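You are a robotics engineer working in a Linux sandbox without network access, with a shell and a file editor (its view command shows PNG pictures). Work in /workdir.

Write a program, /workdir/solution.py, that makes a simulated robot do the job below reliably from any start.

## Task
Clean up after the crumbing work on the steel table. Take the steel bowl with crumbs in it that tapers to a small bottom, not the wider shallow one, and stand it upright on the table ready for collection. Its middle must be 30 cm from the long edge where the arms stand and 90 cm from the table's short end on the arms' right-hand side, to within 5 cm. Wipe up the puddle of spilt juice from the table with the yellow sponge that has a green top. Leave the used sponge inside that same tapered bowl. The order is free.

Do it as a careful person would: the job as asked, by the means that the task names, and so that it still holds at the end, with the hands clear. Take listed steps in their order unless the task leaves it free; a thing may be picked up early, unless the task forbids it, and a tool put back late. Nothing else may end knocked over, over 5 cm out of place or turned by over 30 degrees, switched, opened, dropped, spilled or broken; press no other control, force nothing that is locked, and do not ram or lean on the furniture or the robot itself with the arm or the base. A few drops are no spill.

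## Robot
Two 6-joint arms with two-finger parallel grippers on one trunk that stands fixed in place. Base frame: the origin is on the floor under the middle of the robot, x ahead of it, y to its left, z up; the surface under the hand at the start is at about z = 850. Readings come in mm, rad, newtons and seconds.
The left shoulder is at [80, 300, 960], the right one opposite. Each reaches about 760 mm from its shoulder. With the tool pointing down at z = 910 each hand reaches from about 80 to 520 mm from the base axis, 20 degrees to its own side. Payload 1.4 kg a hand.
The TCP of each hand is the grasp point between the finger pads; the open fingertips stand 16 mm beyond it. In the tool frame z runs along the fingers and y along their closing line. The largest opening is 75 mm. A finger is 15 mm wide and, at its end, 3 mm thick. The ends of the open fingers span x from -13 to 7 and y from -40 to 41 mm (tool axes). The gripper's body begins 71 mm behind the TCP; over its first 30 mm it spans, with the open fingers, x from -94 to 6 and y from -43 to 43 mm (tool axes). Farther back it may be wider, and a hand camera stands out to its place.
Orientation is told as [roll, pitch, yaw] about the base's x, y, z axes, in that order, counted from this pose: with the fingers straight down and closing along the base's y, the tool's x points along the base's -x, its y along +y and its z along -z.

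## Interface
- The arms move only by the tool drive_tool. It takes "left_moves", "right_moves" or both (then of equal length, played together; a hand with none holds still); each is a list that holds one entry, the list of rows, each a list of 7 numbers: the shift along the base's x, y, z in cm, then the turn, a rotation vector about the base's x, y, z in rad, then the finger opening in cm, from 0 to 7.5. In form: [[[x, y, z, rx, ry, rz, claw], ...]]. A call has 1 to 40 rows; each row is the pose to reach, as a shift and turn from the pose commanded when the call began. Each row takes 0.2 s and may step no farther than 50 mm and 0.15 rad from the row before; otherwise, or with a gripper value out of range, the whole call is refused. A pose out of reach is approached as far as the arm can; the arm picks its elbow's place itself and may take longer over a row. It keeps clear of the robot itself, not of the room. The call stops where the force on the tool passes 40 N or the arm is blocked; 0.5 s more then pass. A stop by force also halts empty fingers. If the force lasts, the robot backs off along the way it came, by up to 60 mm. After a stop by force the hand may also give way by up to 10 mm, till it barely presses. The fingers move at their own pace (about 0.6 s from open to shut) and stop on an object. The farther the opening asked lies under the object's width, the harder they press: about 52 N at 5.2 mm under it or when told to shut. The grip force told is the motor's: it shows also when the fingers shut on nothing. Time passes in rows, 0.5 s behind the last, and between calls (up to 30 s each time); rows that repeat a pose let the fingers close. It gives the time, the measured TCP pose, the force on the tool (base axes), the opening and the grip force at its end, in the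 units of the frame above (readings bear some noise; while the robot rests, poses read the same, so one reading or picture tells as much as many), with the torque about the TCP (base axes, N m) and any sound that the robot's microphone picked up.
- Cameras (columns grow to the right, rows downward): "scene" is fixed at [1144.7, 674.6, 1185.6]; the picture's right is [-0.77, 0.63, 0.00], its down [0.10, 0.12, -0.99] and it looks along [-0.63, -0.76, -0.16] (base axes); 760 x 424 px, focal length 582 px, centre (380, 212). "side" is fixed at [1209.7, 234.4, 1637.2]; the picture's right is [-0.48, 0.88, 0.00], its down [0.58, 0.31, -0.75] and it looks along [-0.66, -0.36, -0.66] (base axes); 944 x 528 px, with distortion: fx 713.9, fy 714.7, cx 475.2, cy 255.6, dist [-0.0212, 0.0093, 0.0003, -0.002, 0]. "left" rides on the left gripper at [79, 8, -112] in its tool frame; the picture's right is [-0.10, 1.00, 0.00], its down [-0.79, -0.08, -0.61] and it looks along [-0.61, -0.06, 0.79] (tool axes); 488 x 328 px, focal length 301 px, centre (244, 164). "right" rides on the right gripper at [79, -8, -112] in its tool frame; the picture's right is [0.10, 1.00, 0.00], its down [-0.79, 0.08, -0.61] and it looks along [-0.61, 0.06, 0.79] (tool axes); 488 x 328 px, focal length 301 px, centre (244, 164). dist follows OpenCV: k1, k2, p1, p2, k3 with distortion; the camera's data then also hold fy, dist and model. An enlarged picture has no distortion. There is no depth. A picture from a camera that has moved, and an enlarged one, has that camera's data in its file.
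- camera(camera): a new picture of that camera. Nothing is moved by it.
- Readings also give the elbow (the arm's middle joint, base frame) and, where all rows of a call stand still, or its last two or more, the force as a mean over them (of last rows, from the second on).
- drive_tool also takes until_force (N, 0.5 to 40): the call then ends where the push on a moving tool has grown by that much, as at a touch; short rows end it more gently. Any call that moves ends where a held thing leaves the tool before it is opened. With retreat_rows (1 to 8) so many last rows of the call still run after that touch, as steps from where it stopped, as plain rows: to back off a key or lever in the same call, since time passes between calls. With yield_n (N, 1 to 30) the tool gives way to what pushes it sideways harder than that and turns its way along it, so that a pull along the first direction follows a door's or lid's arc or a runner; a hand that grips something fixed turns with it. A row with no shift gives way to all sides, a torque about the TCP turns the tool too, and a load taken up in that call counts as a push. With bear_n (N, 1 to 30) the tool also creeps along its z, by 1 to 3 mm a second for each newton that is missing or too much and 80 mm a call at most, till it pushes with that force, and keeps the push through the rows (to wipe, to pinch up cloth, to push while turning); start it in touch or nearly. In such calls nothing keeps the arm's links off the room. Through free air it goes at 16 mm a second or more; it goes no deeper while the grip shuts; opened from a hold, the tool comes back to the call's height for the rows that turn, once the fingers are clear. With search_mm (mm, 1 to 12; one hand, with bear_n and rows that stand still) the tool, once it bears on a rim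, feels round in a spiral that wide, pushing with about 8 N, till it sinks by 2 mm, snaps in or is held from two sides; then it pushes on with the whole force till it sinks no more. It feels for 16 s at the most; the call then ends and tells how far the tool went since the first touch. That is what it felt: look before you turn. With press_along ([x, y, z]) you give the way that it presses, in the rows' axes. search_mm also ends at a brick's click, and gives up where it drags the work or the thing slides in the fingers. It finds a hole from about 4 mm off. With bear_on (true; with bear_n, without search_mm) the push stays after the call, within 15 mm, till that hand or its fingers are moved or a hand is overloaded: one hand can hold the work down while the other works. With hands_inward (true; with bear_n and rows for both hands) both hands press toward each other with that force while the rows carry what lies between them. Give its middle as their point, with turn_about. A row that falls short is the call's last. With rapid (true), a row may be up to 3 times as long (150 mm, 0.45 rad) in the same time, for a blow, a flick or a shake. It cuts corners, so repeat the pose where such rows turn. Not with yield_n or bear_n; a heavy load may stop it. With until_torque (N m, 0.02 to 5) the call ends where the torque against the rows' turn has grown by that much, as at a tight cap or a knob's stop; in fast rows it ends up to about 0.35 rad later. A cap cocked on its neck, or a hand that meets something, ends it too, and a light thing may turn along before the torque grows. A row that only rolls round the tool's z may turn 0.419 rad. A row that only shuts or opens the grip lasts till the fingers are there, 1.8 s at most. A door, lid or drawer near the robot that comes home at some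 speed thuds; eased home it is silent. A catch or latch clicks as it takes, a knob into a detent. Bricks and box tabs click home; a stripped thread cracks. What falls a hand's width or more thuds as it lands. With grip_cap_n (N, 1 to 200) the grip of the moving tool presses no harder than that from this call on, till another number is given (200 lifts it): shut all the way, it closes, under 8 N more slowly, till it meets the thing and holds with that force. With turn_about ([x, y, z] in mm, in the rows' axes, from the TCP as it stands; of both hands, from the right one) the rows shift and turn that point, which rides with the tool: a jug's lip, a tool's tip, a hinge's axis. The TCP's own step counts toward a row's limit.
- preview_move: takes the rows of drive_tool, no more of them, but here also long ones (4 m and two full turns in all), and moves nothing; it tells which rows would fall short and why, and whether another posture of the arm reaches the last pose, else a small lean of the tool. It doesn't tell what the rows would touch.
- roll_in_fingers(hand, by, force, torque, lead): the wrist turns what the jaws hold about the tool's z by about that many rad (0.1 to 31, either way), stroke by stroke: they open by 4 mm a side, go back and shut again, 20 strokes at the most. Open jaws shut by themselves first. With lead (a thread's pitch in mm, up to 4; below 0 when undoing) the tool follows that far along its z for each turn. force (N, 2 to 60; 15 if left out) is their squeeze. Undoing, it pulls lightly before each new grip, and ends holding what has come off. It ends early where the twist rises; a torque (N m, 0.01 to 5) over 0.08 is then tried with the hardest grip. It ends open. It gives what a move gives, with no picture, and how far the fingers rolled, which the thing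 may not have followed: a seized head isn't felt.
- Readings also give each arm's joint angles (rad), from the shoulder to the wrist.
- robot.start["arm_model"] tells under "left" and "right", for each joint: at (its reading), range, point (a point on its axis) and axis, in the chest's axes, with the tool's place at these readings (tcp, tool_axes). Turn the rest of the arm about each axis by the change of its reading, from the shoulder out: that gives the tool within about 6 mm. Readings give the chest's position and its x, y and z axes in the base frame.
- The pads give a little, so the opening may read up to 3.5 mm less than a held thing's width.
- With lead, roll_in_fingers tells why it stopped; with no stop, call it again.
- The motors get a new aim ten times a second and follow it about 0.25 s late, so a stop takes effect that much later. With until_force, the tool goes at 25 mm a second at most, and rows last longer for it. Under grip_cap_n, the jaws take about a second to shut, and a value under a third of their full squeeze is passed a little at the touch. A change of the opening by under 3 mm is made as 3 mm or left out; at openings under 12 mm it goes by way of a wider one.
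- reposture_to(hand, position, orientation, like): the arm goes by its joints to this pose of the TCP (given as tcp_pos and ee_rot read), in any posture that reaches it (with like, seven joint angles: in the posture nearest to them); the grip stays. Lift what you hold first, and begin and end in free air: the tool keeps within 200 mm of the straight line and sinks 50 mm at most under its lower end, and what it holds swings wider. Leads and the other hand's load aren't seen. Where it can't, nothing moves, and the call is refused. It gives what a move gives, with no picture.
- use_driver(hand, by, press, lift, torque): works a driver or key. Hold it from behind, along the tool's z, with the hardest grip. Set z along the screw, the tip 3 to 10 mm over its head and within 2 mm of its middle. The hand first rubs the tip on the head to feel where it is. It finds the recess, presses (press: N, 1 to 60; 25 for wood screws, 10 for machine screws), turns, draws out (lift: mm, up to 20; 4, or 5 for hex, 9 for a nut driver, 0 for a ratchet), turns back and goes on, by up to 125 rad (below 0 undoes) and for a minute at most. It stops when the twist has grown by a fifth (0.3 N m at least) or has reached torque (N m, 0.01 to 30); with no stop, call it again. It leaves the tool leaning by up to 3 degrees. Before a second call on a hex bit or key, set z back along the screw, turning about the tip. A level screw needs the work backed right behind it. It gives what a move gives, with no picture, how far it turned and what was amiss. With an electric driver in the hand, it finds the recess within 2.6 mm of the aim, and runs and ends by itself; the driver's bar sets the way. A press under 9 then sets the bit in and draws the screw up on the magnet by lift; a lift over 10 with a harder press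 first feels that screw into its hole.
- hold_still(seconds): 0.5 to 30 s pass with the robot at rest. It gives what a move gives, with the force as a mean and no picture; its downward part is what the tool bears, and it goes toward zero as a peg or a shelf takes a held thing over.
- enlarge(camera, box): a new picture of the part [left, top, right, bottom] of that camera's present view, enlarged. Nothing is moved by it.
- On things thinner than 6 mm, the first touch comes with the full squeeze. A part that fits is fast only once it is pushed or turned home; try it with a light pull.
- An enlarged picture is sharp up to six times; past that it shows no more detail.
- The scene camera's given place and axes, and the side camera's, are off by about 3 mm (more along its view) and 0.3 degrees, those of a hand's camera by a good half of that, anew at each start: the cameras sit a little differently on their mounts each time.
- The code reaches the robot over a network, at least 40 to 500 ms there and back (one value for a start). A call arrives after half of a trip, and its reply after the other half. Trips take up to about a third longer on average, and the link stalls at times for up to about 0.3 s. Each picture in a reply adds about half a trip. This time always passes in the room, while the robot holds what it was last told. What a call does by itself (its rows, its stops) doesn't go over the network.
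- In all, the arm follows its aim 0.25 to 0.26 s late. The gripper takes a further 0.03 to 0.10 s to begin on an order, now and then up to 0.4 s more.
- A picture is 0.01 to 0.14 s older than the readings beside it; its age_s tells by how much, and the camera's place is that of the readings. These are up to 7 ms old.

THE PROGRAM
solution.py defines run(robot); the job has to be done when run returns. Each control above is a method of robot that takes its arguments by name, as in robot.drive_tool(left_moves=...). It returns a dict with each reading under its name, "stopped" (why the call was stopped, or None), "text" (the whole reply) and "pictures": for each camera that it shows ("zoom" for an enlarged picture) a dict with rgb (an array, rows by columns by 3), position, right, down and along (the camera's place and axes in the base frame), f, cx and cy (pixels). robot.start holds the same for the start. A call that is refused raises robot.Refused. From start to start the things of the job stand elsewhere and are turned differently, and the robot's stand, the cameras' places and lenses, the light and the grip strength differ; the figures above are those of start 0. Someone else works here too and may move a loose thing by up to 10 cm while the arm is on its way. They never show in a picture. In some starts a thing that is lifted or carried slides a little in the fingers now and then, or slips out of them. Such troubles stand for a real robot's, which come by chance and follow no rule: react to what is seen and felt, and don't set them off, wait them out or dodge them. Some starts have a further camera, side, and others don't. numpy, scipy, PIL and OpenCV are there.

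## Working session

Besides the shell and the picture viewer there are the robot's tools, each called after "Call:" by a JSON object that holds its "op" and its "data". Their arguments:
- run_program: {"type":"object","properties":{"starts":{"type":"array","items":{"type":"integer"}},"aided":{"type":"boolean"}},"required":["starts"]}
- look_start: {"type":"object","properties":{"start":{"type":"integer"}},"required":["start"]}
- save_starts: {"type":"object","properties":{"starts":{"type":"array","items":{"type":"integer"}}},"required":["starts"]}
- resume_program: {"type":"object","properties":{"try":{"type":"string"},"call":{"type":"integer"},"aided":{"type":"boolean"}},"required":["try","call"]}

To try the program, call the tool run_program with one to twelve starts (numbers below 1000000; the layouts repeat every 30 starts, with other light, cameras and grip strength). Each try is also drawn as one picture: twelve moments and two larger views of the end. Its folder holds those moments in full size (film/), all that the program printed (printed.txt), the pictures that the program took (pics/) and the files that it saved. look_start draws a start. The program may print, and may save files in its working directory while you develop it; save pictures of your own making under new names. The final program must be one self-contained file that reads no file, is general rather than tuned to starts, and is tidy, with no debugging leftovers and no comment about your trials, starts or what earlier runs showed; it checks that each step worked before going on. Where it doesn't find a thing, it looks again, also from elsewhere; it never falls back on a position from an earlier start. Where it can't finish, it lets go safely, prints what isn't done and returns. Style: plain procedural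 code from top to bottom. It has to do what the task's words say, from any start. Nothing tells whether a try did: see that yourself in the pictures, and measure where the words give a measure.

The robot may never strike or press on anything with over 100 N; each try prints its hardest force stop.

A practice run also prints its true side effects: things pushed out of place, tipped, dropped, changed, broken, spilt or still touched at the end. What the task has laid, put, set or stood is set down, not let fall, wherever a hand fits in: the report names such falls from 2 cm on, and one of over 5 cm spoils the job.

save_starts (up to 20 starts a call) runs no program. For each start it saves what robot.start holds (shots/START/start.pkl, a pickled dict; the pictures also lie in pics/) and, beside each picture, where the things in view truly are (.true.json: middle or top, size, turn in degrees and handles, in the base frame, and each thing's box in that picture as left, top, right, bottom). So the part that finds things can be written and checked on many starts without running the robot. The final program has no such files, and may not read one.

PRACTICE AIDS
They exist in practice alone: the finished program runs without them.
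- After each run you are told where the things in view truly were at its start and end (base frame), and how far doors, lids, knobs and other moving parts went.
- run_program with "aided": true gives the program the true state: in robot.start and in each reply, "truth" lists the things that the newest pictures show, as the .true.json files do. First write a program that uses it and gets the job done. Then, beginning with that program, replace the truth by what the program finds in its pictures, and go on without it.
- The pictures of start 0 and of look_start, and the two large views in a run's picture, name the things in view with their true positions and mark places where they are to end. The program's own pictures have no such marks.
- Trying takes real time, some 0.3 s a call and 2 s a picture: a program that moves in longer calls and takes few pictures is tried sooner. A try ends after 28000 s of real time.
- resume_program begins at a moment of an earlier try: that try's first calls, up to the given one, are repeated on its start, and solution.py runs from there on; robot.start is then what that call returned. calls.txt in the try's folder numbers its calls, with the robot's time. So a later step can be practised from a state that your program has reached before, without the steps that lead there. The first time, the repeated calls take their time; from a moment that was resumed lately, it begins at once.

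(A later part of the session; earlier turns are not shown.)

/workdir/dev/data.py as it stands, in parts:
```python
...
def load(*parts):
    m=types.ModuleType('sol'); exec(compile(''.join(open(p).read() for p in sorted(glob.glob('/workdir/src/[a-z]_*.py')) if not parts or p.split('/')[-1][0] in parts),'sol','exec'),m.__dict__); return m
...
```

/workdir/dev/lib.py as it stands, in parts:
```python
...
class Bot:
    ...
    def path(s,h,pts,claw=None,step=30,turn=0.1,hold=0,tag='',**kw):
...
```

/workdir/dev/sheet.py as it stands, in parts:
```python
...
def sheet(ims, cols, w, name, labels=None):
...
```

View /workdir/view/a.png

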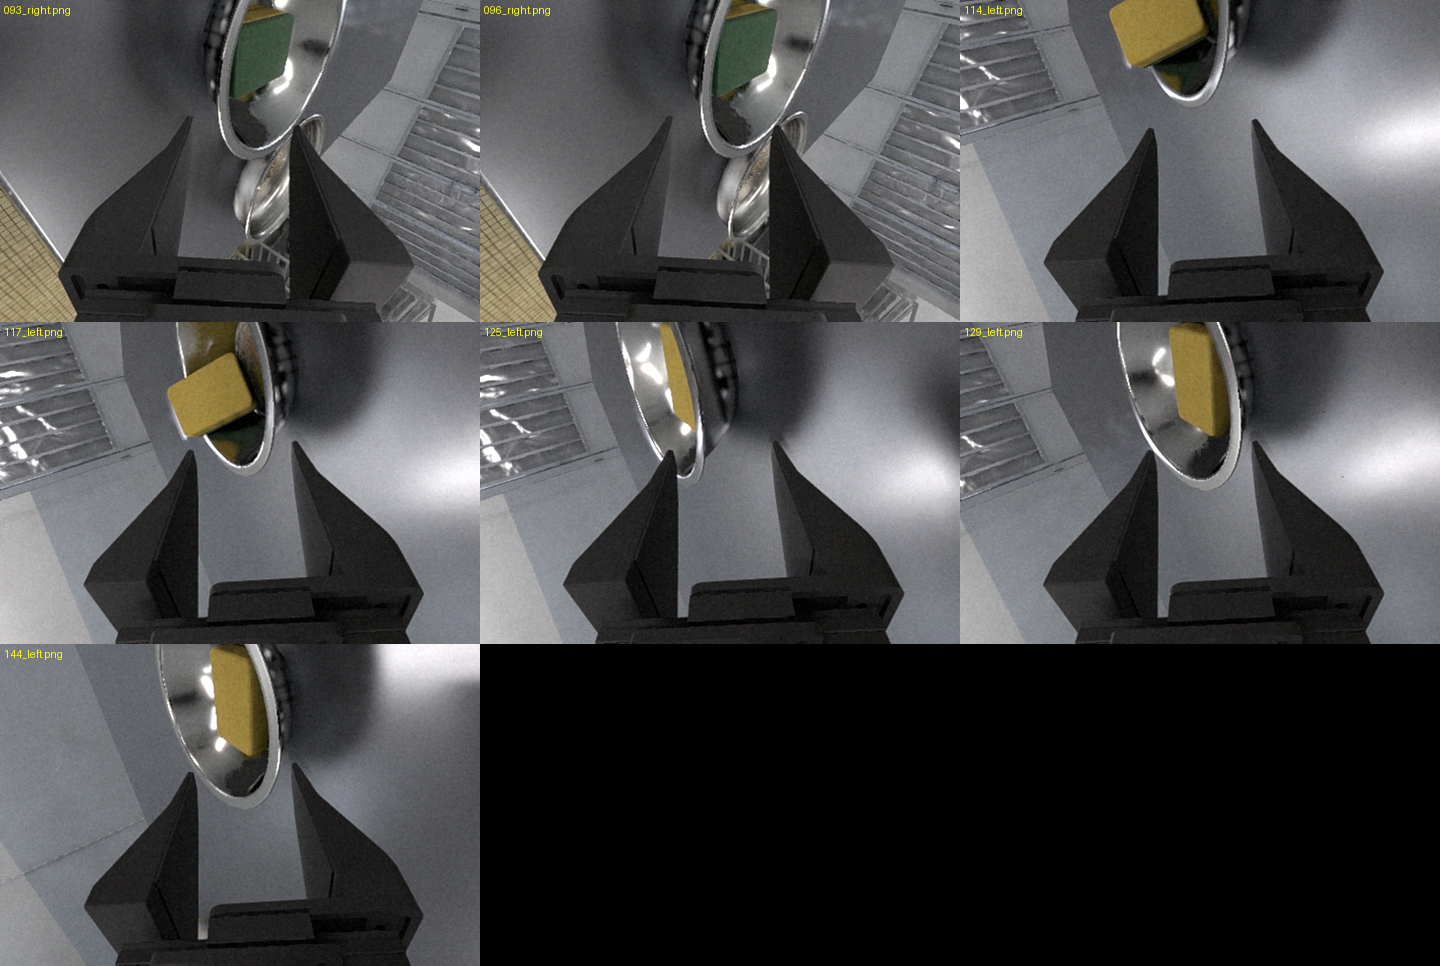

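```bash
cd /workdir; cat src/[a-z]_*.py > solution.py; python -c "import solution"; python -m pyflakes solution.py 2>&1 | head; grep -n -i "truth\|open(\|print(" solution.py; awk 'length>128' solution.py | wc -l; cp solution.py /tmp/solution_039.py; md5sum solution.py; ls runs | sed 's/.*start//' | sort -n | uniq | tr '\n' ' '
```

```text
python3.13: No module named pyflakes
1165:        print("The robot refused a call:", refusal)
1173:    print("Not done: " + ", ".join(undone) if undone else "The job is done.")
0
54c498449ed6b814704f931264d13471  solution.py
0 1 2 3 4 5 6 7 8 9 10 11 12 13 14 15 16 17 18 19 20 21 22 23 24 25 26 27 28 29 30 31 32 33 34 35 36 37 38 39 40 41 42 43 44 45 46 47 48 49 54 57 60 61 62 63 64 65 66 67 68 69 70 71 72 73 74 75 76 77 78 79 84 90 91 94 98 101 106 109 120 121 124 125 131 132 138 139 150 153 156 157 162 166 167 169 180 184 187 191 199 214 229 600 602 604 607 609 611 614 616 619 621 624 627 
```

Call:
{"op": "run_program", "data": {"starts": [900,901,902,903,904,905,906,907,908,909,910,911]}}

```text
start 900: the program ran to its end; ended at 190 s after 99 calls; force stops 0; side effects: none; picture: runs/039_start900/film.png
truly, at the start (base frame, mm): tapered steel bowl middle [721.0, -169.0, 880.0], turned -132.0 degrees; steel table top [980.0, 100.0, 850.0], turned -90.0 degrees; sponge middle [431.0, 92.0, 866.0]; wiping rag middle [450.0, -670.0, 855.0], its own corners [[415.0, -742.0, 852.0], [386.0, -724.0, 851.0], [381.0, -699.0, 860.0], [459.0, -747.0, 851.0]], 30% lying open; large shallow steel bowl middle [691.0, -580.0, 875.0], turned -90.0 degrees
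truly, at the end (base frame, mm): tapered steel bowl middle [666.0, 146.0, 880.0], turned -113.0 degrees; steel table top [980.0, 100.0, 850.0], turned -90.0 degrees; sponge middle [674.0, 143.0, 869.0]; wiping rag middle [450.0, -670.0, 855.0], its own corners [[415.0, -742.0, 852.0], [386.0, -724.0, 851.0], [381.0, -699.0, 860.0], [459.0, -747.0, 851.0]], 30% lying open
The job is done.

start 901: the program ran to its end; ended at 187 s after 110 calls; force stops 0; side effects: none; picture: runs/039_start901/film.png
truly, at the start (base frame, mm): tapered steel bowl middle [684.0, -226.0, 880.0], turned -3.0 degrees; sponge middle [421.0, 57.0, 866.0]; large shallow steel bowl middle [641.0, -630.0, 875.0], turned -90.0 degrees; wiping rag middle [400.0, -720.0, 855.0], its own corners [[365.0, -792.0, 852.0], [336.0, -774.0, 851.0], [331.0, -749.0, 860.0], [409.0, -797.0, 851.0]], 30% lying open
truly, at the end (base frame, mm): tapered steel bowl middle [630.0, 84.0, 880.0], turned 20.0 degrees; sponge middle [633.0, 89.0, 868.0]; wiping rag middle [400.0, -720.0, 855.0], its own corners [[365.0, -792.0, 852.0], [336.0, -774.0, 851.0], [331.0, -749.0, 860.0], [409.0, -797.0, 851.0]], 30% lying open; large shallow steel bowl middle [641.0, -630.0, 875.0], turned -90.0 degrees
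The job is done.

start 902: the program ran to its end; ended at 210 s after 112 calls; force stops 0; side effects: none; picture: runs/039_start902/film.png
truly, at the start (base frame, mm): tapered steel bowl middle [673.0, -166.0, 880.0], turned 79.0 degrees; steel table top [930.0, 100.0, 850.0], turned -90.0 degrees; sponge middle [425.0, 31.0, 866.0]; large shallow steel bowl middle [641.0, -580.0, 875.0], turned -90.0 degrees
truly, at the end (base frame, mm): tapered steel bowl middle [636.0, 142.0, 880.0], turned 102.0 degrees; steel table top [930.0, 100.0, 850.0], turned -90.0 degrees; sponge middle [642.0, 141.0, 868.0]; wiping rag middle [400.0, -670.0, 855.0], its own corners [[365.0, -742.0, 852.0], [336.0, -724.0, 851.0], [331.0, -699.0, 860.0], [409.0, -747.0, 851.0]], 30% lying open; large shallow steel bowl middle [641.0, -580.0, 875.0], turned -90.0 degrees
The job is done.

start 903: the program ran to its end; ended at 194 s after 103 calls; force stops 0; side effects: none; picture: runs/039_start903/film.png
truly, at the start (base frame, mm): tapered steel bowl middle [655.0, -176.0, 880.0], turned 102.0 degrees; steel table top [930.0, 100.0, 850.0], turned -90.0 degrees; sponge middle [405.0, 25.0, 866.0]; wiping rag middle [400.0, -670.0, 855.0], its own corners [[365.0, -742.0, 852.0], [336.0, -724.0, 851.0], [331.0, -699.0, 860.0], [409.0, -747.0, 851.0]], 30% lying open; large shallow steel bowl middle [641.0, -580.0, 875.0], turned -90.0 degrees
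truly, at the end (base frame, mm): tapered steel bowl middle [624.0, 152.0, 880.0], turned 127.0 degrees; steel table top [930.0, 100.0, 850.0], turned -90.0 degrees; sponge middle [623.0, 155.0, 868.0]; wiping rag middle [400.0, -670.0, 855.0], its own corners [[365.0, -742.0, 852.0], [336.0, -724.0, 851.0], [331.0, -699.0, 860.0], [409.0, -747.0, 851.0]], 30% lying open; large shallow steel bowl middle [641.0, -580.0, 875.0], turned -90.0 degrees
The job is done.

start 904: the program ran to its end; ended at 208 s after 120 calls; force stops 0; side effects: none; picture: runs/039_start904/film.png
truly, at the start (base frame, mm): tapered steel bowl middle [671.0, -230.0, 880.0], turned -90.0 degrees; steel table top [930.0, 50.0, 850.0], turned -90.0 degrees; sponge middle [434.0, 36.0, 866.0]; large shallow steel bowl middle [641.0, -630.0, 875.0], turned -90.0 degrees; wiping rag middle [400.0, -720.0, 855.0], its own corners [[365.0, -792.0, 852.0], [336.0, -774.0, 851.0], [331.0, -749.0, 860.0], [409.0, -797.0, 851.0]], 30% lying open
truly, at the end (base frame, mm): tapered steel bowl middle [632.0, 89.0, 880.0], turned -72.0 degrees; steel table top [930.0, 50.0, 850.0], turned -90.0 degrees; sponge middle [632.0, 83.0, 868.0]; wiping rag middle [400.0, -720.0, 855.0], its own corners [[365.0, -792.0, 852.0], [336.0, -774.0, 851.0], [331.0, -749.0, 860.0], [409.0, -797.0, 851.0]], 30% lying open; large shallow steel bowl middle [641.0, -630.0, 875.0], turned -90.0 degrees
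The job is done.

start 905: the program ran to its end; ended at 241 s after 128 calls; force stops 0; side effects: none; picture: runs/039_start905/film.png
truly, at the start (base frame, mm): tapered steel bowl middle [617.0, -119.0, 880.0], turned 173.0 degrees; steel table top [880.0, 150.0, 850.0], turned -90.0 degrees; sponge middle [374.0, 131.0, 866.0]; large shallow steel bowl middle [591.0, -530.0, 875.0], turned -90.0 degrees; wiping rag middle [350.0, -620.0, 855.0], its own corners [[315.0, -692.0, 852.0], [286.0, -674.0, 851.0], [281.0, -649.0, 860.0], [359.0, -697.0, 851.0]], 30% lying open
truly, at the end (base frame, mm): tapered steel bowl middle [579.0, 196.0, 880.0], turned -154.0 degrees; steel table top [880.0, 150.0, 850.0], turned -90.0 degrees; sponge middle [586.0, 198.0, 868.0]; wiping rag middle [350.0, -620.0, 855.0], its own corners [[315.0, -692.0, 852.0], [286.0, -674.0, 851.0], [281.0, -649.0, 860.0], [359.0, -697.0, 851.0]], 30% lying open; large shallow steel bowl middle [591.0, -530.0, 875.0], turned -90.0 degrees
The job is done.

start 906: the program ran to its end; ended at 209 s after 98 calls; force stops 0; side effects: none; picture: runs/039_start906/film.png
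truly, at the start (base frame, mm): tapered steel bowl middle [614.0, -169.0, 880.0], turned 23.0 degrees; steel table top [880.0, 100.0, 850.0], turned -90.0 degrees; sponge middle [348.0, 66.0, 866.0]; large shallow steel bowl middle [591.0, -580.0, 875.0], turned -90.0 degrees; wiping rag middle [350.0, -670.0, 855.0], its own corners [[315.0, -742.0, 852.0], [286.0, -724.0, 851.0], [281.0, -699.0, 860.0], [359.0, -747.0, 851.0]], 30% lying open
truly, at the end (base frame, mm): tapered steel bowl middle [578.0, 145.0, 880.0], turned 48.0 degrees; steel table top [880.0, 100.0, 850.0], turned -90.0 degrees; sponge middle [586.0, 147.0, 868.0]; wiping rag middle [350.0, -670.0, 855.0], its own corners [[315.0, -742.0, 852.0], [286.0, -724.0, 851.0], [281.0, -699.0, 860.0], [359.0, -747.0, 851.0]], 30% lying open; large shallow steel bowl middle [591.0, -580.0, 875.0], turned -90.0 degrees
The job is done.

start 907: the program ran to its end; ended at 197 s after 100 calls; force stops 0; side effects: none; picture: runs/039_start907/film.png
truly, at the start (base frame, mm): tapered steel bowl middle [629.0, -196.0, 880.0], turned -6.0 degrees; steel table top [880.0, 100.0, 850.0], turned -90.0 degrees; sponge middle [315.0, -92.0, 866.0]; large shallow steel bowl middle [591.0, -580.0, 875.0], turned -90.0 degrees; wiping rag middle [350.0, -670.0, 855.0], its own corners [[315.0, -742.0, 852.0], [286.0, -724.0, 851.0], [281.0, -699.0, 860.0], [359.0, -747.0, 851.0]], 30% lying open
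truly, at the end (base frame, mm): tapered steel bowl middle [573.0, 137.0, 880.0], turned 24.0 degrees; steel table top [880.0, 100.0, 850.0], turned -90.0 degrees; sponge middle [578.0, 143.0, 868.0]; wiping rag middle [350.0, -670.0, 855.0], its own corners [[315.0, -742.0, 852.0], [286.0, -724.0, 851.0], [281.0, -699.0, 860.0], [359.0, -747.0, 851.0]], 30% lying open; large shallow steel bowl middle [591.0, -580.0, 875.0], turned -90.0 degrees
The job is done.

start 908: the program ran to its end; ended at 168 s after 97 calls; force stops 0; side effects: none; picture: runs/039_start908/film.png
truly, at the start (base frame, mm): tapered steel bowl middle [653.0, -232.0, 880.0], turned 151.0 degrees; steel table top [930.0, 50.0, 850.0], turned -90.0 degrees; sponge middle [402.0, 29.0, 866.0]; large shallow steel bowl middle [641.0, -630.0, 875.0], turned -90.0 degrees; wiping rag middle [400.0, -720.0, 855.0], its own corners [[365.0, -792.0, 852.0], [336.0, -774.0, 851.0], [331.0, -749.0, 860.0], [409.0, -797.0, 851.0]], 30% lying open
truly, at the end (base frame, mm): tapered steel bowl middle [631.0, 91.0, 880.0], turned -177.0 degrees; steel table top [930.0, 50.0, 850.0], turned -90.0 degrees; sponge middle [628.0, 98.0, 868.0]; wiping rag middle [400.0, -720.0, 855.0], its own corners [[365.0, -792.0, 852.0], [336.0, -774.0, 851.0], [331.0, -749.0, 860.0], [409.0, -797.0, 851.0]], 30% lying open; large shallow steel bowl middle [641.0, -630.0, 875.0], turned -90.0 degrees
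The job is done.

start 909: the program ran to its end; ended at 174 s after 97 calls; force stops 0; side effects: none; picture: runs/039_start909/film.png
truly, at the start (base frame, mm): tapered steel bowl middle [678.0, -163.0, 880.0], turned 26.0 degrees; steel table top [930.0, 100.0, 850.0], turned -90.0 degrees; sponge middle [371.0, -30.0, 866.0]; wiping rag middle [400.0, -670.0, 855.0], its own corners [[365.0, -742.0, 852.0], [336.0, -724.0, 851.0], [331.0, -699.0, 860.0], [409.0, -747.0, 851.0]], 30% lying open; large shallow steel bowl middle [641.0, -580.0, 875.0], turned -90.0 degrees
truly, at the end (base frame, mm): tapered steel bowl middle [638.0, 144.0, 880.0], turned 54.0 degrees; steel table top [930.0, 100.0, 850.0], turned -90.0 degrees; sponge middle [638.0, 151.0, 868.0]; wiping rag middle [400.0, -670.0, 855.0], its own corners [[365.0, -742.0, 852.0], [336.0, -724.0, 851.0], [331.0, -699.0, 860.0], [409.0, -747.0, 851.0]], 30% lying open; large shallow steel bowl middle [641.0, -580.0, 875.0], turned -90.0 degrees
The job is done.

start 910: the program ran to its end; ended at 198 s after 100 calls; force stops 0; side effects: none; picture: runs/039_start910/film.png
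truly, at the start (base frame, mm): tapered steel bowl middle [676.0, -166.0, 880.0], turned -57.0 degrees; steel table top [930.0, 100.0, 850.0], turned -90.0 degrees; sponge middle [400.0, -91.0, 866.0]; wiping rag middle [400.0, -670.0, 855.0], its own corners [[365.0, -742.0, 852.0], [336.0, -724.0, 851.0], [331.0, -699.0, 860.0], [409.0, -747.0, 851.0]], 30% lying open; large shallow steel bowl middle [641.0, -580.0, 875.0], turned -90.0 degrees
truly, at the end (base frame, mm): tapered steel bowl middle [626.0, 146.0, 880.0], turned -31.0 degrees; steel table top [930.0, 100.0, 850.0], turned -90.0 degrees; sponge middle [633.0, 146.0, 868.0]; wiping rag middle [400.0, -670.0, 855.0], its own corners [[365.0, -742.0, 852.0], [336.0, -724.0, 851.0], [331.0, -699.0, 860.0], [409.0, -747.0, 851.0]], 30% lying open; large shallow steel bowl middle [641.0, -580.0, 875.0], turned -90.0 degrees
The job is done.

start 911: the program ran to its end; ended at 223 s after 110 calls; force stops 0; side effects: none; picture: runs/039_start911/film.png
truly, at the start (base frame, mm): tapered steel bowl middle [659.0, -177.0, 880.0], turned 70.0 degrees; steel table top [930.0, 100.0, 850.0], turned -90.0 degrees; sponge middle [402.0, 57.0, 866.0]; wiping rag middle [400.0, -670.0, 855.0], its own corners [[365.0, -742.0, 852.0], [336.0, -724.0, 851.0], [331.0, -699.0, 860.0], [409.0, -747.0, 851.0]], 30% lying open; large shallow steel bowl middle [641.0, -580.0, 875.0], turned -90.0 degrees
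truly, at the end (base frame, mm): tapered steel bowl middle [628.0, 152.0, 880.0], turned 88.0 degrees; steel table top [930.0, 100.0, 850.0], turned -90.0 degrees; sponge middle [631.0, 144.0, 868.0]; wiping rag middle [400.0, -670.0, 855.0], its own corners [[365.0, -742.0, 852.0], [336.0, -724.0, 851.0], [331.0, -699.0, 860.0], [409.0, -747.0, 851.0]], 30% lying open; large shallow steel bowl middle [641.0, -580.0, 875.0], turned -90.0 degrees
The job is done.
```

```bash
cd /workdir; cat runs/039_start900/printed.txt; ls runs/039_start900 runs/039_start900/film; head -5 runs/039_start900/calls.txt; cat dev/sheet.py
cat > dev/juice_sheet.py <<'EOF'
import sys,glob,os,json; sys.path.insert(0,'/workdir/dev')
from sheet import sheet
from PIL import Image; import numpy as np
ims=[];lab=[]
ds=sorted([d for p in sys.argv[1:] for d in glob.glob(f'/workdir/runs/{p}')],key=lambda d:int(d.split('start')[-1]))
for d in ds:
    f=[x for x in sorted(glob.glob(d+'/pics/*_right.png')+glob.glob(d+'/pics/*_left.png')) if int(os.path.basename(x)[:3])>22 and json.load(open(x[:-4]+'.json'))['position'][2]>1070]
    for x in f[-2:]:
        ims.append(np.clip(np.array(Image.open(x).convert('RGB'))*1.3,0,255).astype(np.uint8)); lab.append(d.split('start')[-1]+' '+os.path.basename(x))
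sheet(ims,6,330,'/workdir/view/a.png',lab)
EOF
python dev/juice_sheet.py '039_*'
python - <<'EOF'
import numpy as np
R={900:((666,146),(691,-580),(674,143)),901:((630,84),(641,-630),(633,89)),902:((636,142),(641,-580),(642,141)),903:((624,152),(641,-580),(623,155)),904:((632,89),(641,-630),(632,83)),905:((579,196),(591,-530),(586,198)),906:((578,145),(591,-580),(586,147)),907:((573,137),(591,-580),(578,143)),908:((631,91),(641,-630),(628,98)),909:((638,144),(641,-580),(638,151)),910:((626,146),(641,-580),(633,146)),911:((628,152),(641,-580),(631,144))}
for k,(b,s,p) in R.items():
    g=np.array(s)+(-11,730); print(k,np.array(b)-g,round(np.linalg.norm(b-g)),round(np.linalg.norm(np.array(p)-b)))
EOF
```

```text
The job is done.
runs/039_start900:
calls.txt
film
film.png
pics
printed.txt
solution.py

runs/039_start900/film:
00_0s.png
01_9s.png
02_30s.png
03_37s.png
04_52s.png
05_63s.png
06_82s.png
07_97s.png
08_121s.png
09_142s.png
10_172s.png
11_190s.png
1 1.7 s drive_tool
2 2.6 s reposture_to
3 4.8 s drive_tool
4 6.5 s drive_tool
5 7.4 s reposture_to
import pickle, sys, numpy as np
from PIL import Image, ImageDraw
def sheet(ims, cols, w, name, labels=None):
    h=max(int(w*im.shape[0]/im.shape[1]) for im in ims)
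    rows=(len(ims)+cols-1)//cols
    S=Image.new('RGB',(cols*w,rows*h))
    for k,im in enumerate(ims):
        I=Image.fromarray(im).resize((w,int(w*im.shape[0]/im.shape[1])),Image.LANCZOS)
        if labels: ImageDraw.Draw(I).text((4,4),str(labels[k]),fill=(255,255,0))
        S.paste(I,((k%cols)*w,(k//cols)*h))
    S.save(name)
if __name__=='__main__':
    cam=sys.argv[1]; ids=[int(x) for x in sys.argv[3:]]
    ims=[];lab=[]
    for i in ids:
        s=pickle.load(open(f'shots/{i}/start.pkl','rb'))
        if cam in s['pictures']: ims.append(s['pictures'][cam]['rgb']); lab.append(i)
    sheet(ims,3,640,sys.argv[2],lab)
900 [-14  -4] 15 9
901 [  0 -16] 16 6
902 [ 6 -8] 10 6
903 [-6  2] 6 3
904 [  2 -11] 11 6
905 [-1 -4] 4 7
906 [-2 -5] 5 8
907 [ -7 -13] 15 8
908 [ 1 -9] 9 8
909 [ 8 -6] 10 7
910 [-4 -4] 6 7
911 [-2  2] 3 9
```

View /workdir/view/a.png

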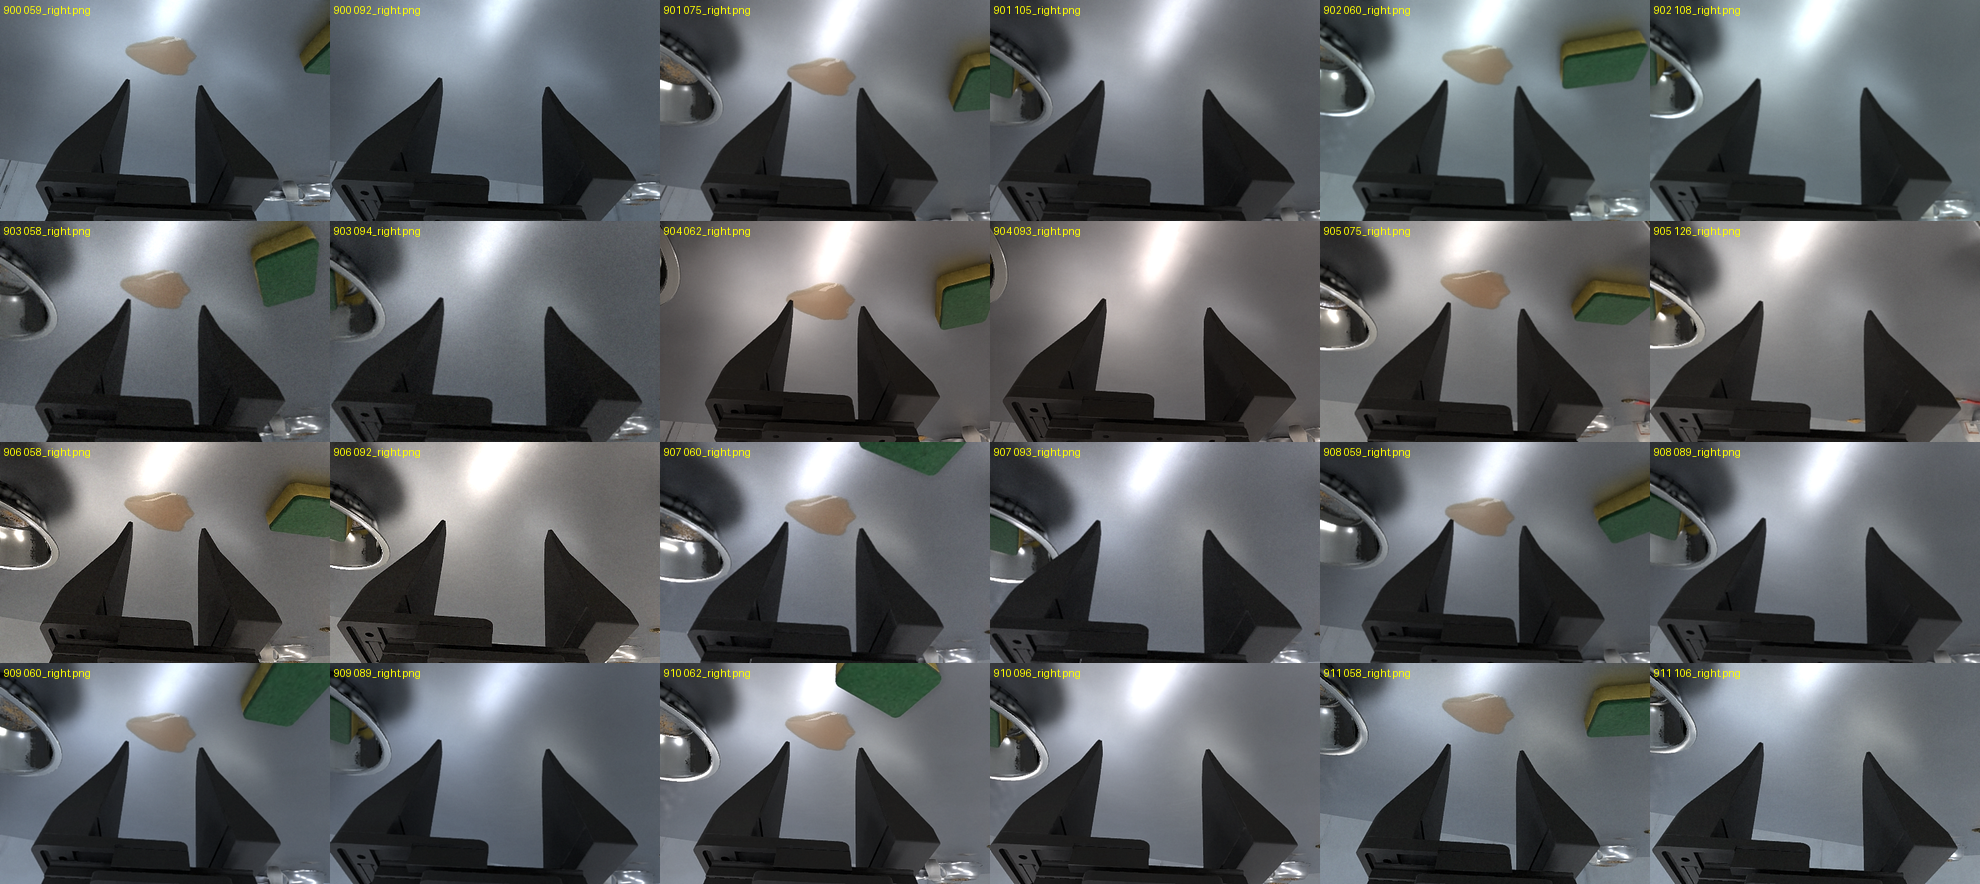

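View /workdir/runs/039_start905/film.png

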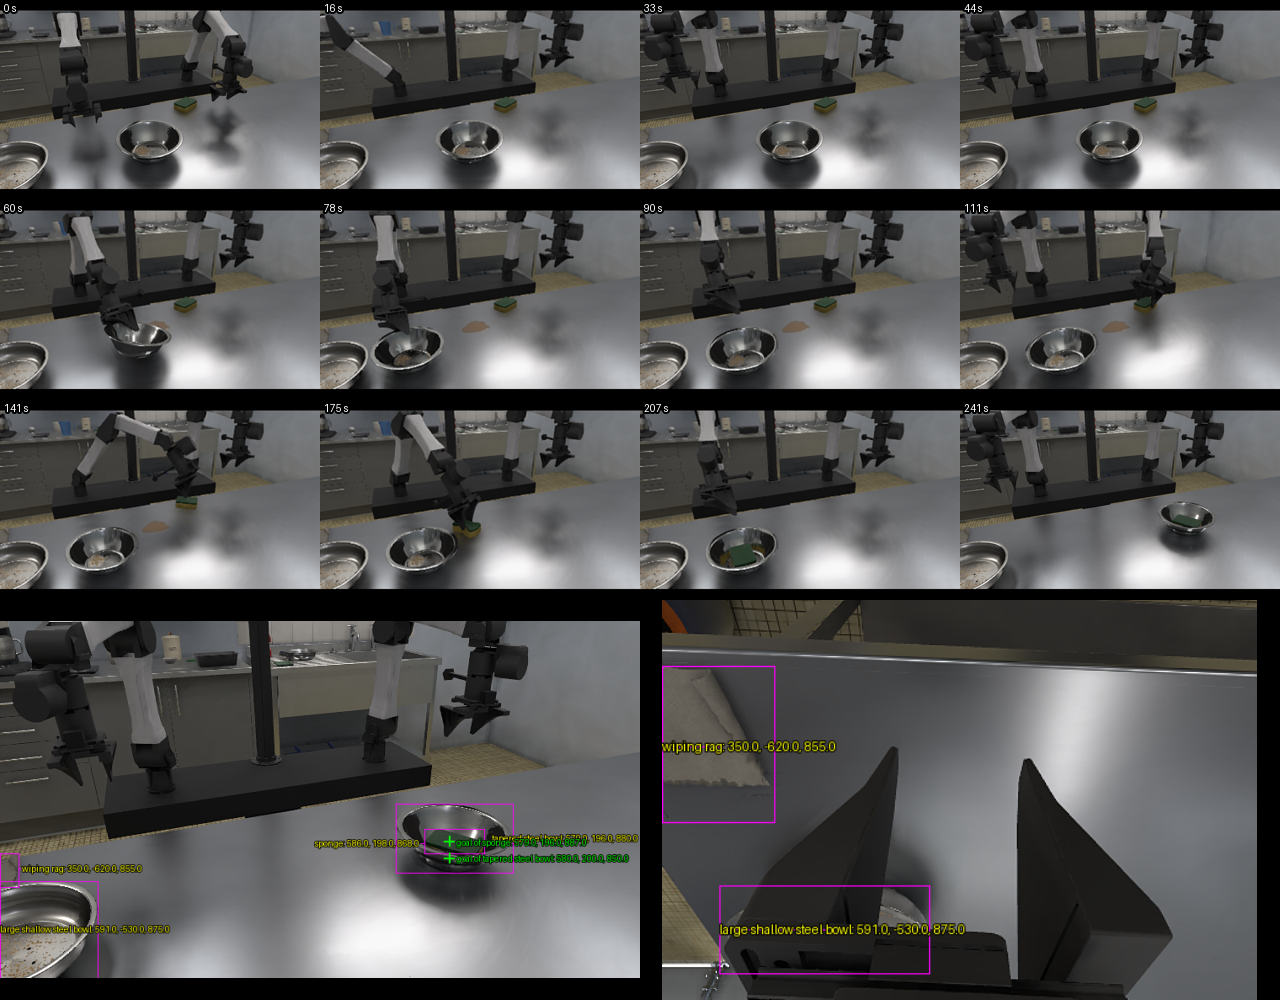

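```bash
cd /workdir; cat > dev/seq.py <<'EOF'
# sequence of pictures of unaided runs, classified by the hand camera's pose
import sys,glob,os,json,numpy as np
for d in sorted([d for p in sys.argv[1:] for d in glob.glob(f'/workdir/runs/{p}')],key=lambda d:int(d.split('start')[-1])):
    out=[]
    for x in sorted(glob.glob(d+'/pics/*.json')):
        n,cam=os.path.basename(x)[:-5].split('_'); n=int(n)
        if n<24 or cam not in('left','right'): continue
        j=json.load(open(x)); z=j['position'][2]; r=np.array(j['right'])
        k='B' if abs(r[2])>0.4 else 'O' if z>1070 else 's'
        out.append(f"{k}{cam[0] if k=='B' or cam=='left' else ''}{n}")
    print(d.split('start')[-1],' '.join(out))
EOF
python dev/seq.py '039_*'; cat dev/peek.py
```

```text
900 O32 Br37 Br55 O59 s61 s64 s66 s68 O92 Br95 Br98 Br117
901 O32 Br37 Br53 Br56 Br71 O75 s77 s80 s82 s84 O105 Br108 Br111 Br129
902 O35 Br40 Br56 O60 sl64 sl66 sl68 sl71 s81 s84 s86 s88 O108 Br111 Br114 Br132
903 O33 Br38 Br54 O58 s60 s63 s65 s67 s70 O94 Br97 Br100 Bl121
904 O32 Br37 Br40 Br58 O62 s64 s67 s69 s71 O93 Br96 Br99 Br119 Br122 Bl138 Bl141
905 O34 Br39 Br54 Br57 Br70 O75 sl79 sl81 sl83 sl86 s96 s99 s101 s103 O126 Br129 Br132 Br151
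906 s24 O34 Br39 Br54 O58 s61 s63 s66 s68 O92 Br95 Br98 Br117
907 O36 Br41 Br56 O60 s62 s65 s67 s70 O93 Br96 Br99 Bl119
908 O32 Br37 Br40 Br55 O59 s61 s64 s66 s68 O89 Br92 Br95 Br113
909 O33 Br38 Br41 Br56 O60 s62 s65 s67 s69 O89 Br92 Br95 Br114
910 O33 Br38 Br41 Br58 O62 s64 s67 s69 s72 O96 Br99 Br102 Br119
911 O32 Br37 Br54 O58 sl62 sl64 sl66 sl69 s79 s82 s84 s86 O106 Br108 Br111 Br130
import numpy as np
def run(robot):
    s=robot.start
    print(' | '.join(l for l in s.get('text','').split('\n') if l.startswith(('time','right_tcp','right_ee','right_cont','right_wid','right_grip','stop'))))
    r=robot.camera(camera='scene')
    T={t['name'].split()[0]:t for t in r.get('truth') or []}
    print('bowl',T['tapered']['centre'],'tilt',T['tapered'].get('tilt'),'sponge rel',np.subtract(T['sponge']['centre'],T['tapered']['centre']))
```

Call:
{"op": "run_program", "data": {"starts": [912,913,914,915,916,917,918,919,920]}}

```text
start 912: the program ran to its end; ended at 179 s after 98 calls; force stops 0; side effects: none; picture: runs/040_start912/film.png
truly, at the start (base frame, mm): tapered steel bowl middle [664.0, -129.0, 880.0], turned 63.0 degrees; steel table top [930.0, 150.0, 850.0], turned -90.0 degrees; sponge middle [401.0, -48.0, 866.0]; wiping rag middle [400.0, -620.0, 855.0], its own corners [[365.0, -692.0, 852.0], [336.0, -674.0, 851.0], [331.0, -649.0, 860.0], [409.0, -697.0, 851.0]], 30% lying open; large shallow steel bowl middle [641.0, -530.0, 875.0], turned -90.0 degrees
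truly, at the end (base frame, mm): tapered steel bowl middle [630.0, 192.0, 880.0], turned 84.0 degrees; steel table top [930.0, 150.0, 850.0], turned -90.0 degrees; sponge middle [635.0, 195.0, 868.0]; wiping rag middle [400.0, -620.0, 855.0], its own corners [[365.0, -692.0, 852.0], [336.0, -674.0, 851.0], [331.0, -649.0, 860.0], [409.0, -697.0, 851.0]], 30% lying open; large shallow steel bowl middle [641.0, -530.0, 875.0], turned -90.0 degrees
The job is done.

start 913: the program ran to its end; ended at 178 s after 101 calls; force stops 0; side effects: none; picture: runs/040_start913/film.png
truly, at the start (base frame, mm): tapered steel bowl middle [727.0, -249.0, 880.0], turned -136.0 degrees; steel table top [980.0, 50.0, 850.0], turned -90.0 degrees; sponge middle [452.0, -119.0, 866.0]; wiping rag middle [450.0, -720.0, 855.0], its own corners [[415.0, -792.0, 852.0], [386.0, -774.0, 851.0], [381.0, -749.0, 860.0], [459.0, -797.0, 851.0]], 30% lying open; large shallow steel bowl middle [691.0, -630.0, 875.0], turned -90.0 degrees
truly, at the end (base frame, mm): tapered steel bowl middle [673.0, 100.0, 880.0], turned -111.0 degrees; steel table top [980.0, 50.0, 850.0], turned -90.0 degrees; sponge middle [671.0, 97.0, 868.0]; wiping rag middle [450.0, -720.0, 855.0], its own corners [[415.0, -792.0, 852.0], [386.0, -774.0, 851.0], [381.0, -749.0, 860.0], [459.0, -797.0, 851.0]], 30% lying open
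The job is done.

start 914: the program ran to its end; ended at 174 s after 97 calls; force stops 0; side effects: none; picture: runs/040_start914/film.png
truly, at the start (base frame, mm): tapered steel bowl middle [662.0, -179.0, 880.0], turned -32.0 degrees; steel table top [930.0, 100.0, 850.0], turned -90.0 degrees; sponge middle [376.0, 68.0, 866.0]; wiping rag middle [400.0, -670.0, 855.0], its own corners [[365.0, -742.0, 852.0], [336.0, -724.0, 851.0], [331.0, -699.0, 860.0], [409.0, -747.0, 851.0]], 30% lying open; large shallow steel bowl middle [641.0, -580.0, 875.0], turned -90.0 degrees
truly, at the end (base frame, mm): tapered steel bowl middle [627.0, 153.0, 880.0], turned -14.0 degrees; steel table top [930.0, 100.0, 850.0], turned -90.0 degrees; sponge middle [630.0, 156.0, 868.0]; wiping rag middle [400.0, -670.0, 855.0], its own corners [[365.0, -742.0, 852.0], [336.0, -724.0, 851.0], [331.0, -699.0, 860.0], [409.0, -747.0, 851.0]], 30% lying open; large shallow steel bowl middle [641.0, -580.0, 875.0], turned -90.0 degrees
The job is done.

start 915: the program ran to its end; ended at 214 s after 99 calls; force stops 0; side effects: none; picture: runs/040_start915/film.png
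truly, at the start (base frame, mm): tapered steel bowl middle [672.0, -122.0, 880.0], turned -143.0 degrees; steel table top [930.0, 150.0, 850.0], turned -90.0 degrees; sponge middle [370.0, 70.0, 866.0]; wiping rag middle [400.0, -620.0, 855.0], its own corners [[365.0, -692.0, 852.0], [336.0, -674.0, 851.0], [331.0, -649.0, 860.0], [409.0, -697.0, 851.0]], 30% lying open; large shallow steel bowl middle [641.0, -530.0, 875.0], turned -90.0 degrees
truly, at the end (base frame, mm): tapered steel bowl middle [630.0, 186.0, 880.0], turned -121.0 degrees; steel table top [930.0, 150.0, 850.0], turned -90.0 degrees; sponge middle [637.0, 190.0, 868.0]; wiping rag middle [400.0, -620.0, 855.0], its own corners [[365.0, -692.0, 852.0], [336.0, -674.0, 851.0], [331.0, -649.0, 860.0], [409.0, -697.0, 851.0]], 30% lying open; large shallow steel bowl middle [641.0, -530.0, 875.0], turned -90.0 degrees
The job is done.

start 916: the program ran to its end; ended at 228 s after 110 calls; force stops 0; side effects: none; picture: runs/040_start916/film.png
truly, at the start (base frame, mm): tapered steel bowl middle [671.0, -180.0, 880.0], turned -90.0 degrees; steel table top [930.0, 100.0, 850.0], turned -90.0 degrees; sponge middle [457.0, 121.0, 866.0]; wiping rag middle [400.0, -670.0, 855.0], its own corners [[365.0, -742.0, 852.0], [336.0, -724.0, 851.0], [331.0, -699.0, 860.0], [409.0, -747.0, 851.0]], 30% lying open; large shallow steel bowl middle [641.0, -580.0, 875.0], turned -90.0 degrees
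truly, at the end (base frame, mm): tapered steel bowl middle [629.0, 145.0, 880.0], turned -63.0 degrees; steel table top [930.0, 100.0, 850.0], turned -90.0 degrees; sponge middle [628.0, 149.0, 868.0]; wiping rag middle [400.0, -670.0, 855.0], its own corners [[365.0, -742.0, 852.0], [336.0, -724.0, 851.0], [331.0, -699.0, 860.0], [409.0, -747.0, 851.0]], 30% lying open; large shallow steel bowl middle [641.0, -580.0, 875.0], turned -90.0 degrees
The job is done.

start 917: the program ran to its end; ended at 209 s after 97 calls; force stops 0; side effects: none; picture: runs/040_start917/film.png
truly, at the start (base frame, mm): tapered steel bowl middle [613.0, -194.0, 880.0], turned -170.0 degrees; steel table top [880.0, 100.0, 850.0], turned -90.0 degrees; sponge middle [345.0, -94.0, 866.0]; large shallow steel bowl middle [591.0, -580.0, 875.0], turned -90.0 degrees; wiping rag middle [350.0, -670.0, 855.0], its own corners [[315.0, -742.0, 852.0], [286.0, -724.0, 851.0], [281.0, -699.0, 860.0], [359.0, -747.0, 851.0]], 30% lying open
truly, at the end (base frame, mm): tapered steel bowl middle [580.0, 137.0, 880.0], turned -145.0 degrees; steel table top [880.0, 100.0, 850.0], turned -90.0 degrees; sponge middle [587.0, 132.0, 868.0]; wiping rag middle [350.0, -670.0, 855.0], its own corners [[315.0, -742.0, 852.0], [286.0, -724.0, 851.0], [281.0, -699.0, 860.0], [359.0, -747.0, 851.0]], 30% lying open; large shallow steel bowl middle [591.0, -580.0, 875.0], turned -90.0 degrees
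The job is done.

start 918: the program ran to its end; ended at 186 s after 95 calls; force stops 0; side effects: none; picture: runs/040_start918/film.png
truly, at the start (base frame, mm): tapered steel bowl middle [677.0, -215.0, 880.0], turned 93.0 degrees; steel table top [930.0, 50.0, 850.0], turned -90.0 degrees; sponge middle [363.0, 74.0, 866.0]; large shallow steel bowl middle [641.0, -630.0, 875.0], turned -90.0 degrees; wiping rag middle [400.0, -720.0, 855.0], its own corners [[365.0, -792.0, 852.0], [336.0, -774.0, 851.0], [331.0, -749.0, 860.0], [409.0, -797.0, 851.0]], 30% lying open
truly, at the end (base frame, mm): tapered steel bowl middle [627.0, 115.0, 880.0], turned 118.0 degrees; steel table top [930.0, 50.0, 850.0], turned -90.0 degrees; sponge middle [627.0, 112.0, 868.0]; wiping rag middle [400.0, -720.0, 855.0], its own corners [[365.0, -792.0, 852.0], [336.0, -774.0, 851.0], [331.0, -749.0, 860.0], [409.0, -797.0, 851.0]], 30% lying open; large shallow steel bowl middle [641.0, -630.0, 875.0], turned -90.0 degrees
The job is done.

start 919: the program ran to its end; ended at 233 s after 116 calls; force stops 0; side effects: none; picture: runs/040_start919/film.png
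truly, at the start (base frame, mm): tapered steel bowl middle [651.0, -230.0, 880.0], turned -30.0 degrees; steel table top [930.0, 50.0, 850.0], turned -90.0 degrees; sponge middle [404.0, -160.0, 866.0]; large shallow steel bowl middle [641.0, -630.0, 875.0], turned -90.0 degrees; wiping rag middle [400.0, -720.0, 855.0], its own corners [[365.0, -792.0, 852.0], [336.0, -774.0, 851.0], [331.0, -749.0, 860.0], [409.0, -797.0, 851.0]], 30% lying open
truly, at the end (base frame, mm): tapered steel bowl middle [626.0, 90.0, 880.0], turned -6.0 degrees; steel table top [930.0, 50.0, 850.0], turned -90.0 degrees; sponge middle [633.0, 93.0, 869.0]; wiping rag middle [400.0, -720.0, 855.0], its own corners [[365.0, -792.0, 852.0], [336.0, -774.0, 851.0], [331.0, -749.0, 860.0], [409.0, -797.0, 851.0]], 30% lying open; large shallow steel bowl middle [641.0, -630.0, 875.0], turned -90.0 degrees
The job is done.

start 920: the program ran to its end; ended at 208 s after 98 calls; force stops 0; side effects: none; picture: runs/040_start920/film.png
truly, at the start (base frame, mm): tapered steel bowl middle [718.0, -244.0, 880.0], turned -118.0 degrees; steel table top [980.0, 50.0, 850.0], turned -90.0 degrees; sponge middle [432.0, -41.0, 866.0]; wiping rag middle [450.0, -720.0, 855.0], its own corners [[415.0, -792.0, 852.0], [386.0, -774.0, 851.0], [381.0, -749.0, 860.0], [459.0, -797.0, 851.0]], 30% lying open; large shallow steel bowl middle [691.0, -630.0, 875.0], turned -90.0 degrees
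truly, at the end (base frame, mm): tapered steel bowl middle [676.0, 95.0, 880.0], turned -91.0 degrees; steel table top [980.0, 50.0, 850.0], turned -90.0 degrees; sponge middle [683.0, 94.0, 869.0]; wiping rag middle [450.0, -720.0, 855.0], its own corners [[415.0, -792.0, 852.0], [386.0, -774.0, 851.0], [381.0, -749.0, 860.0], [459.0, -797.0, 851.0]], 30% lying open
The job is done.
```

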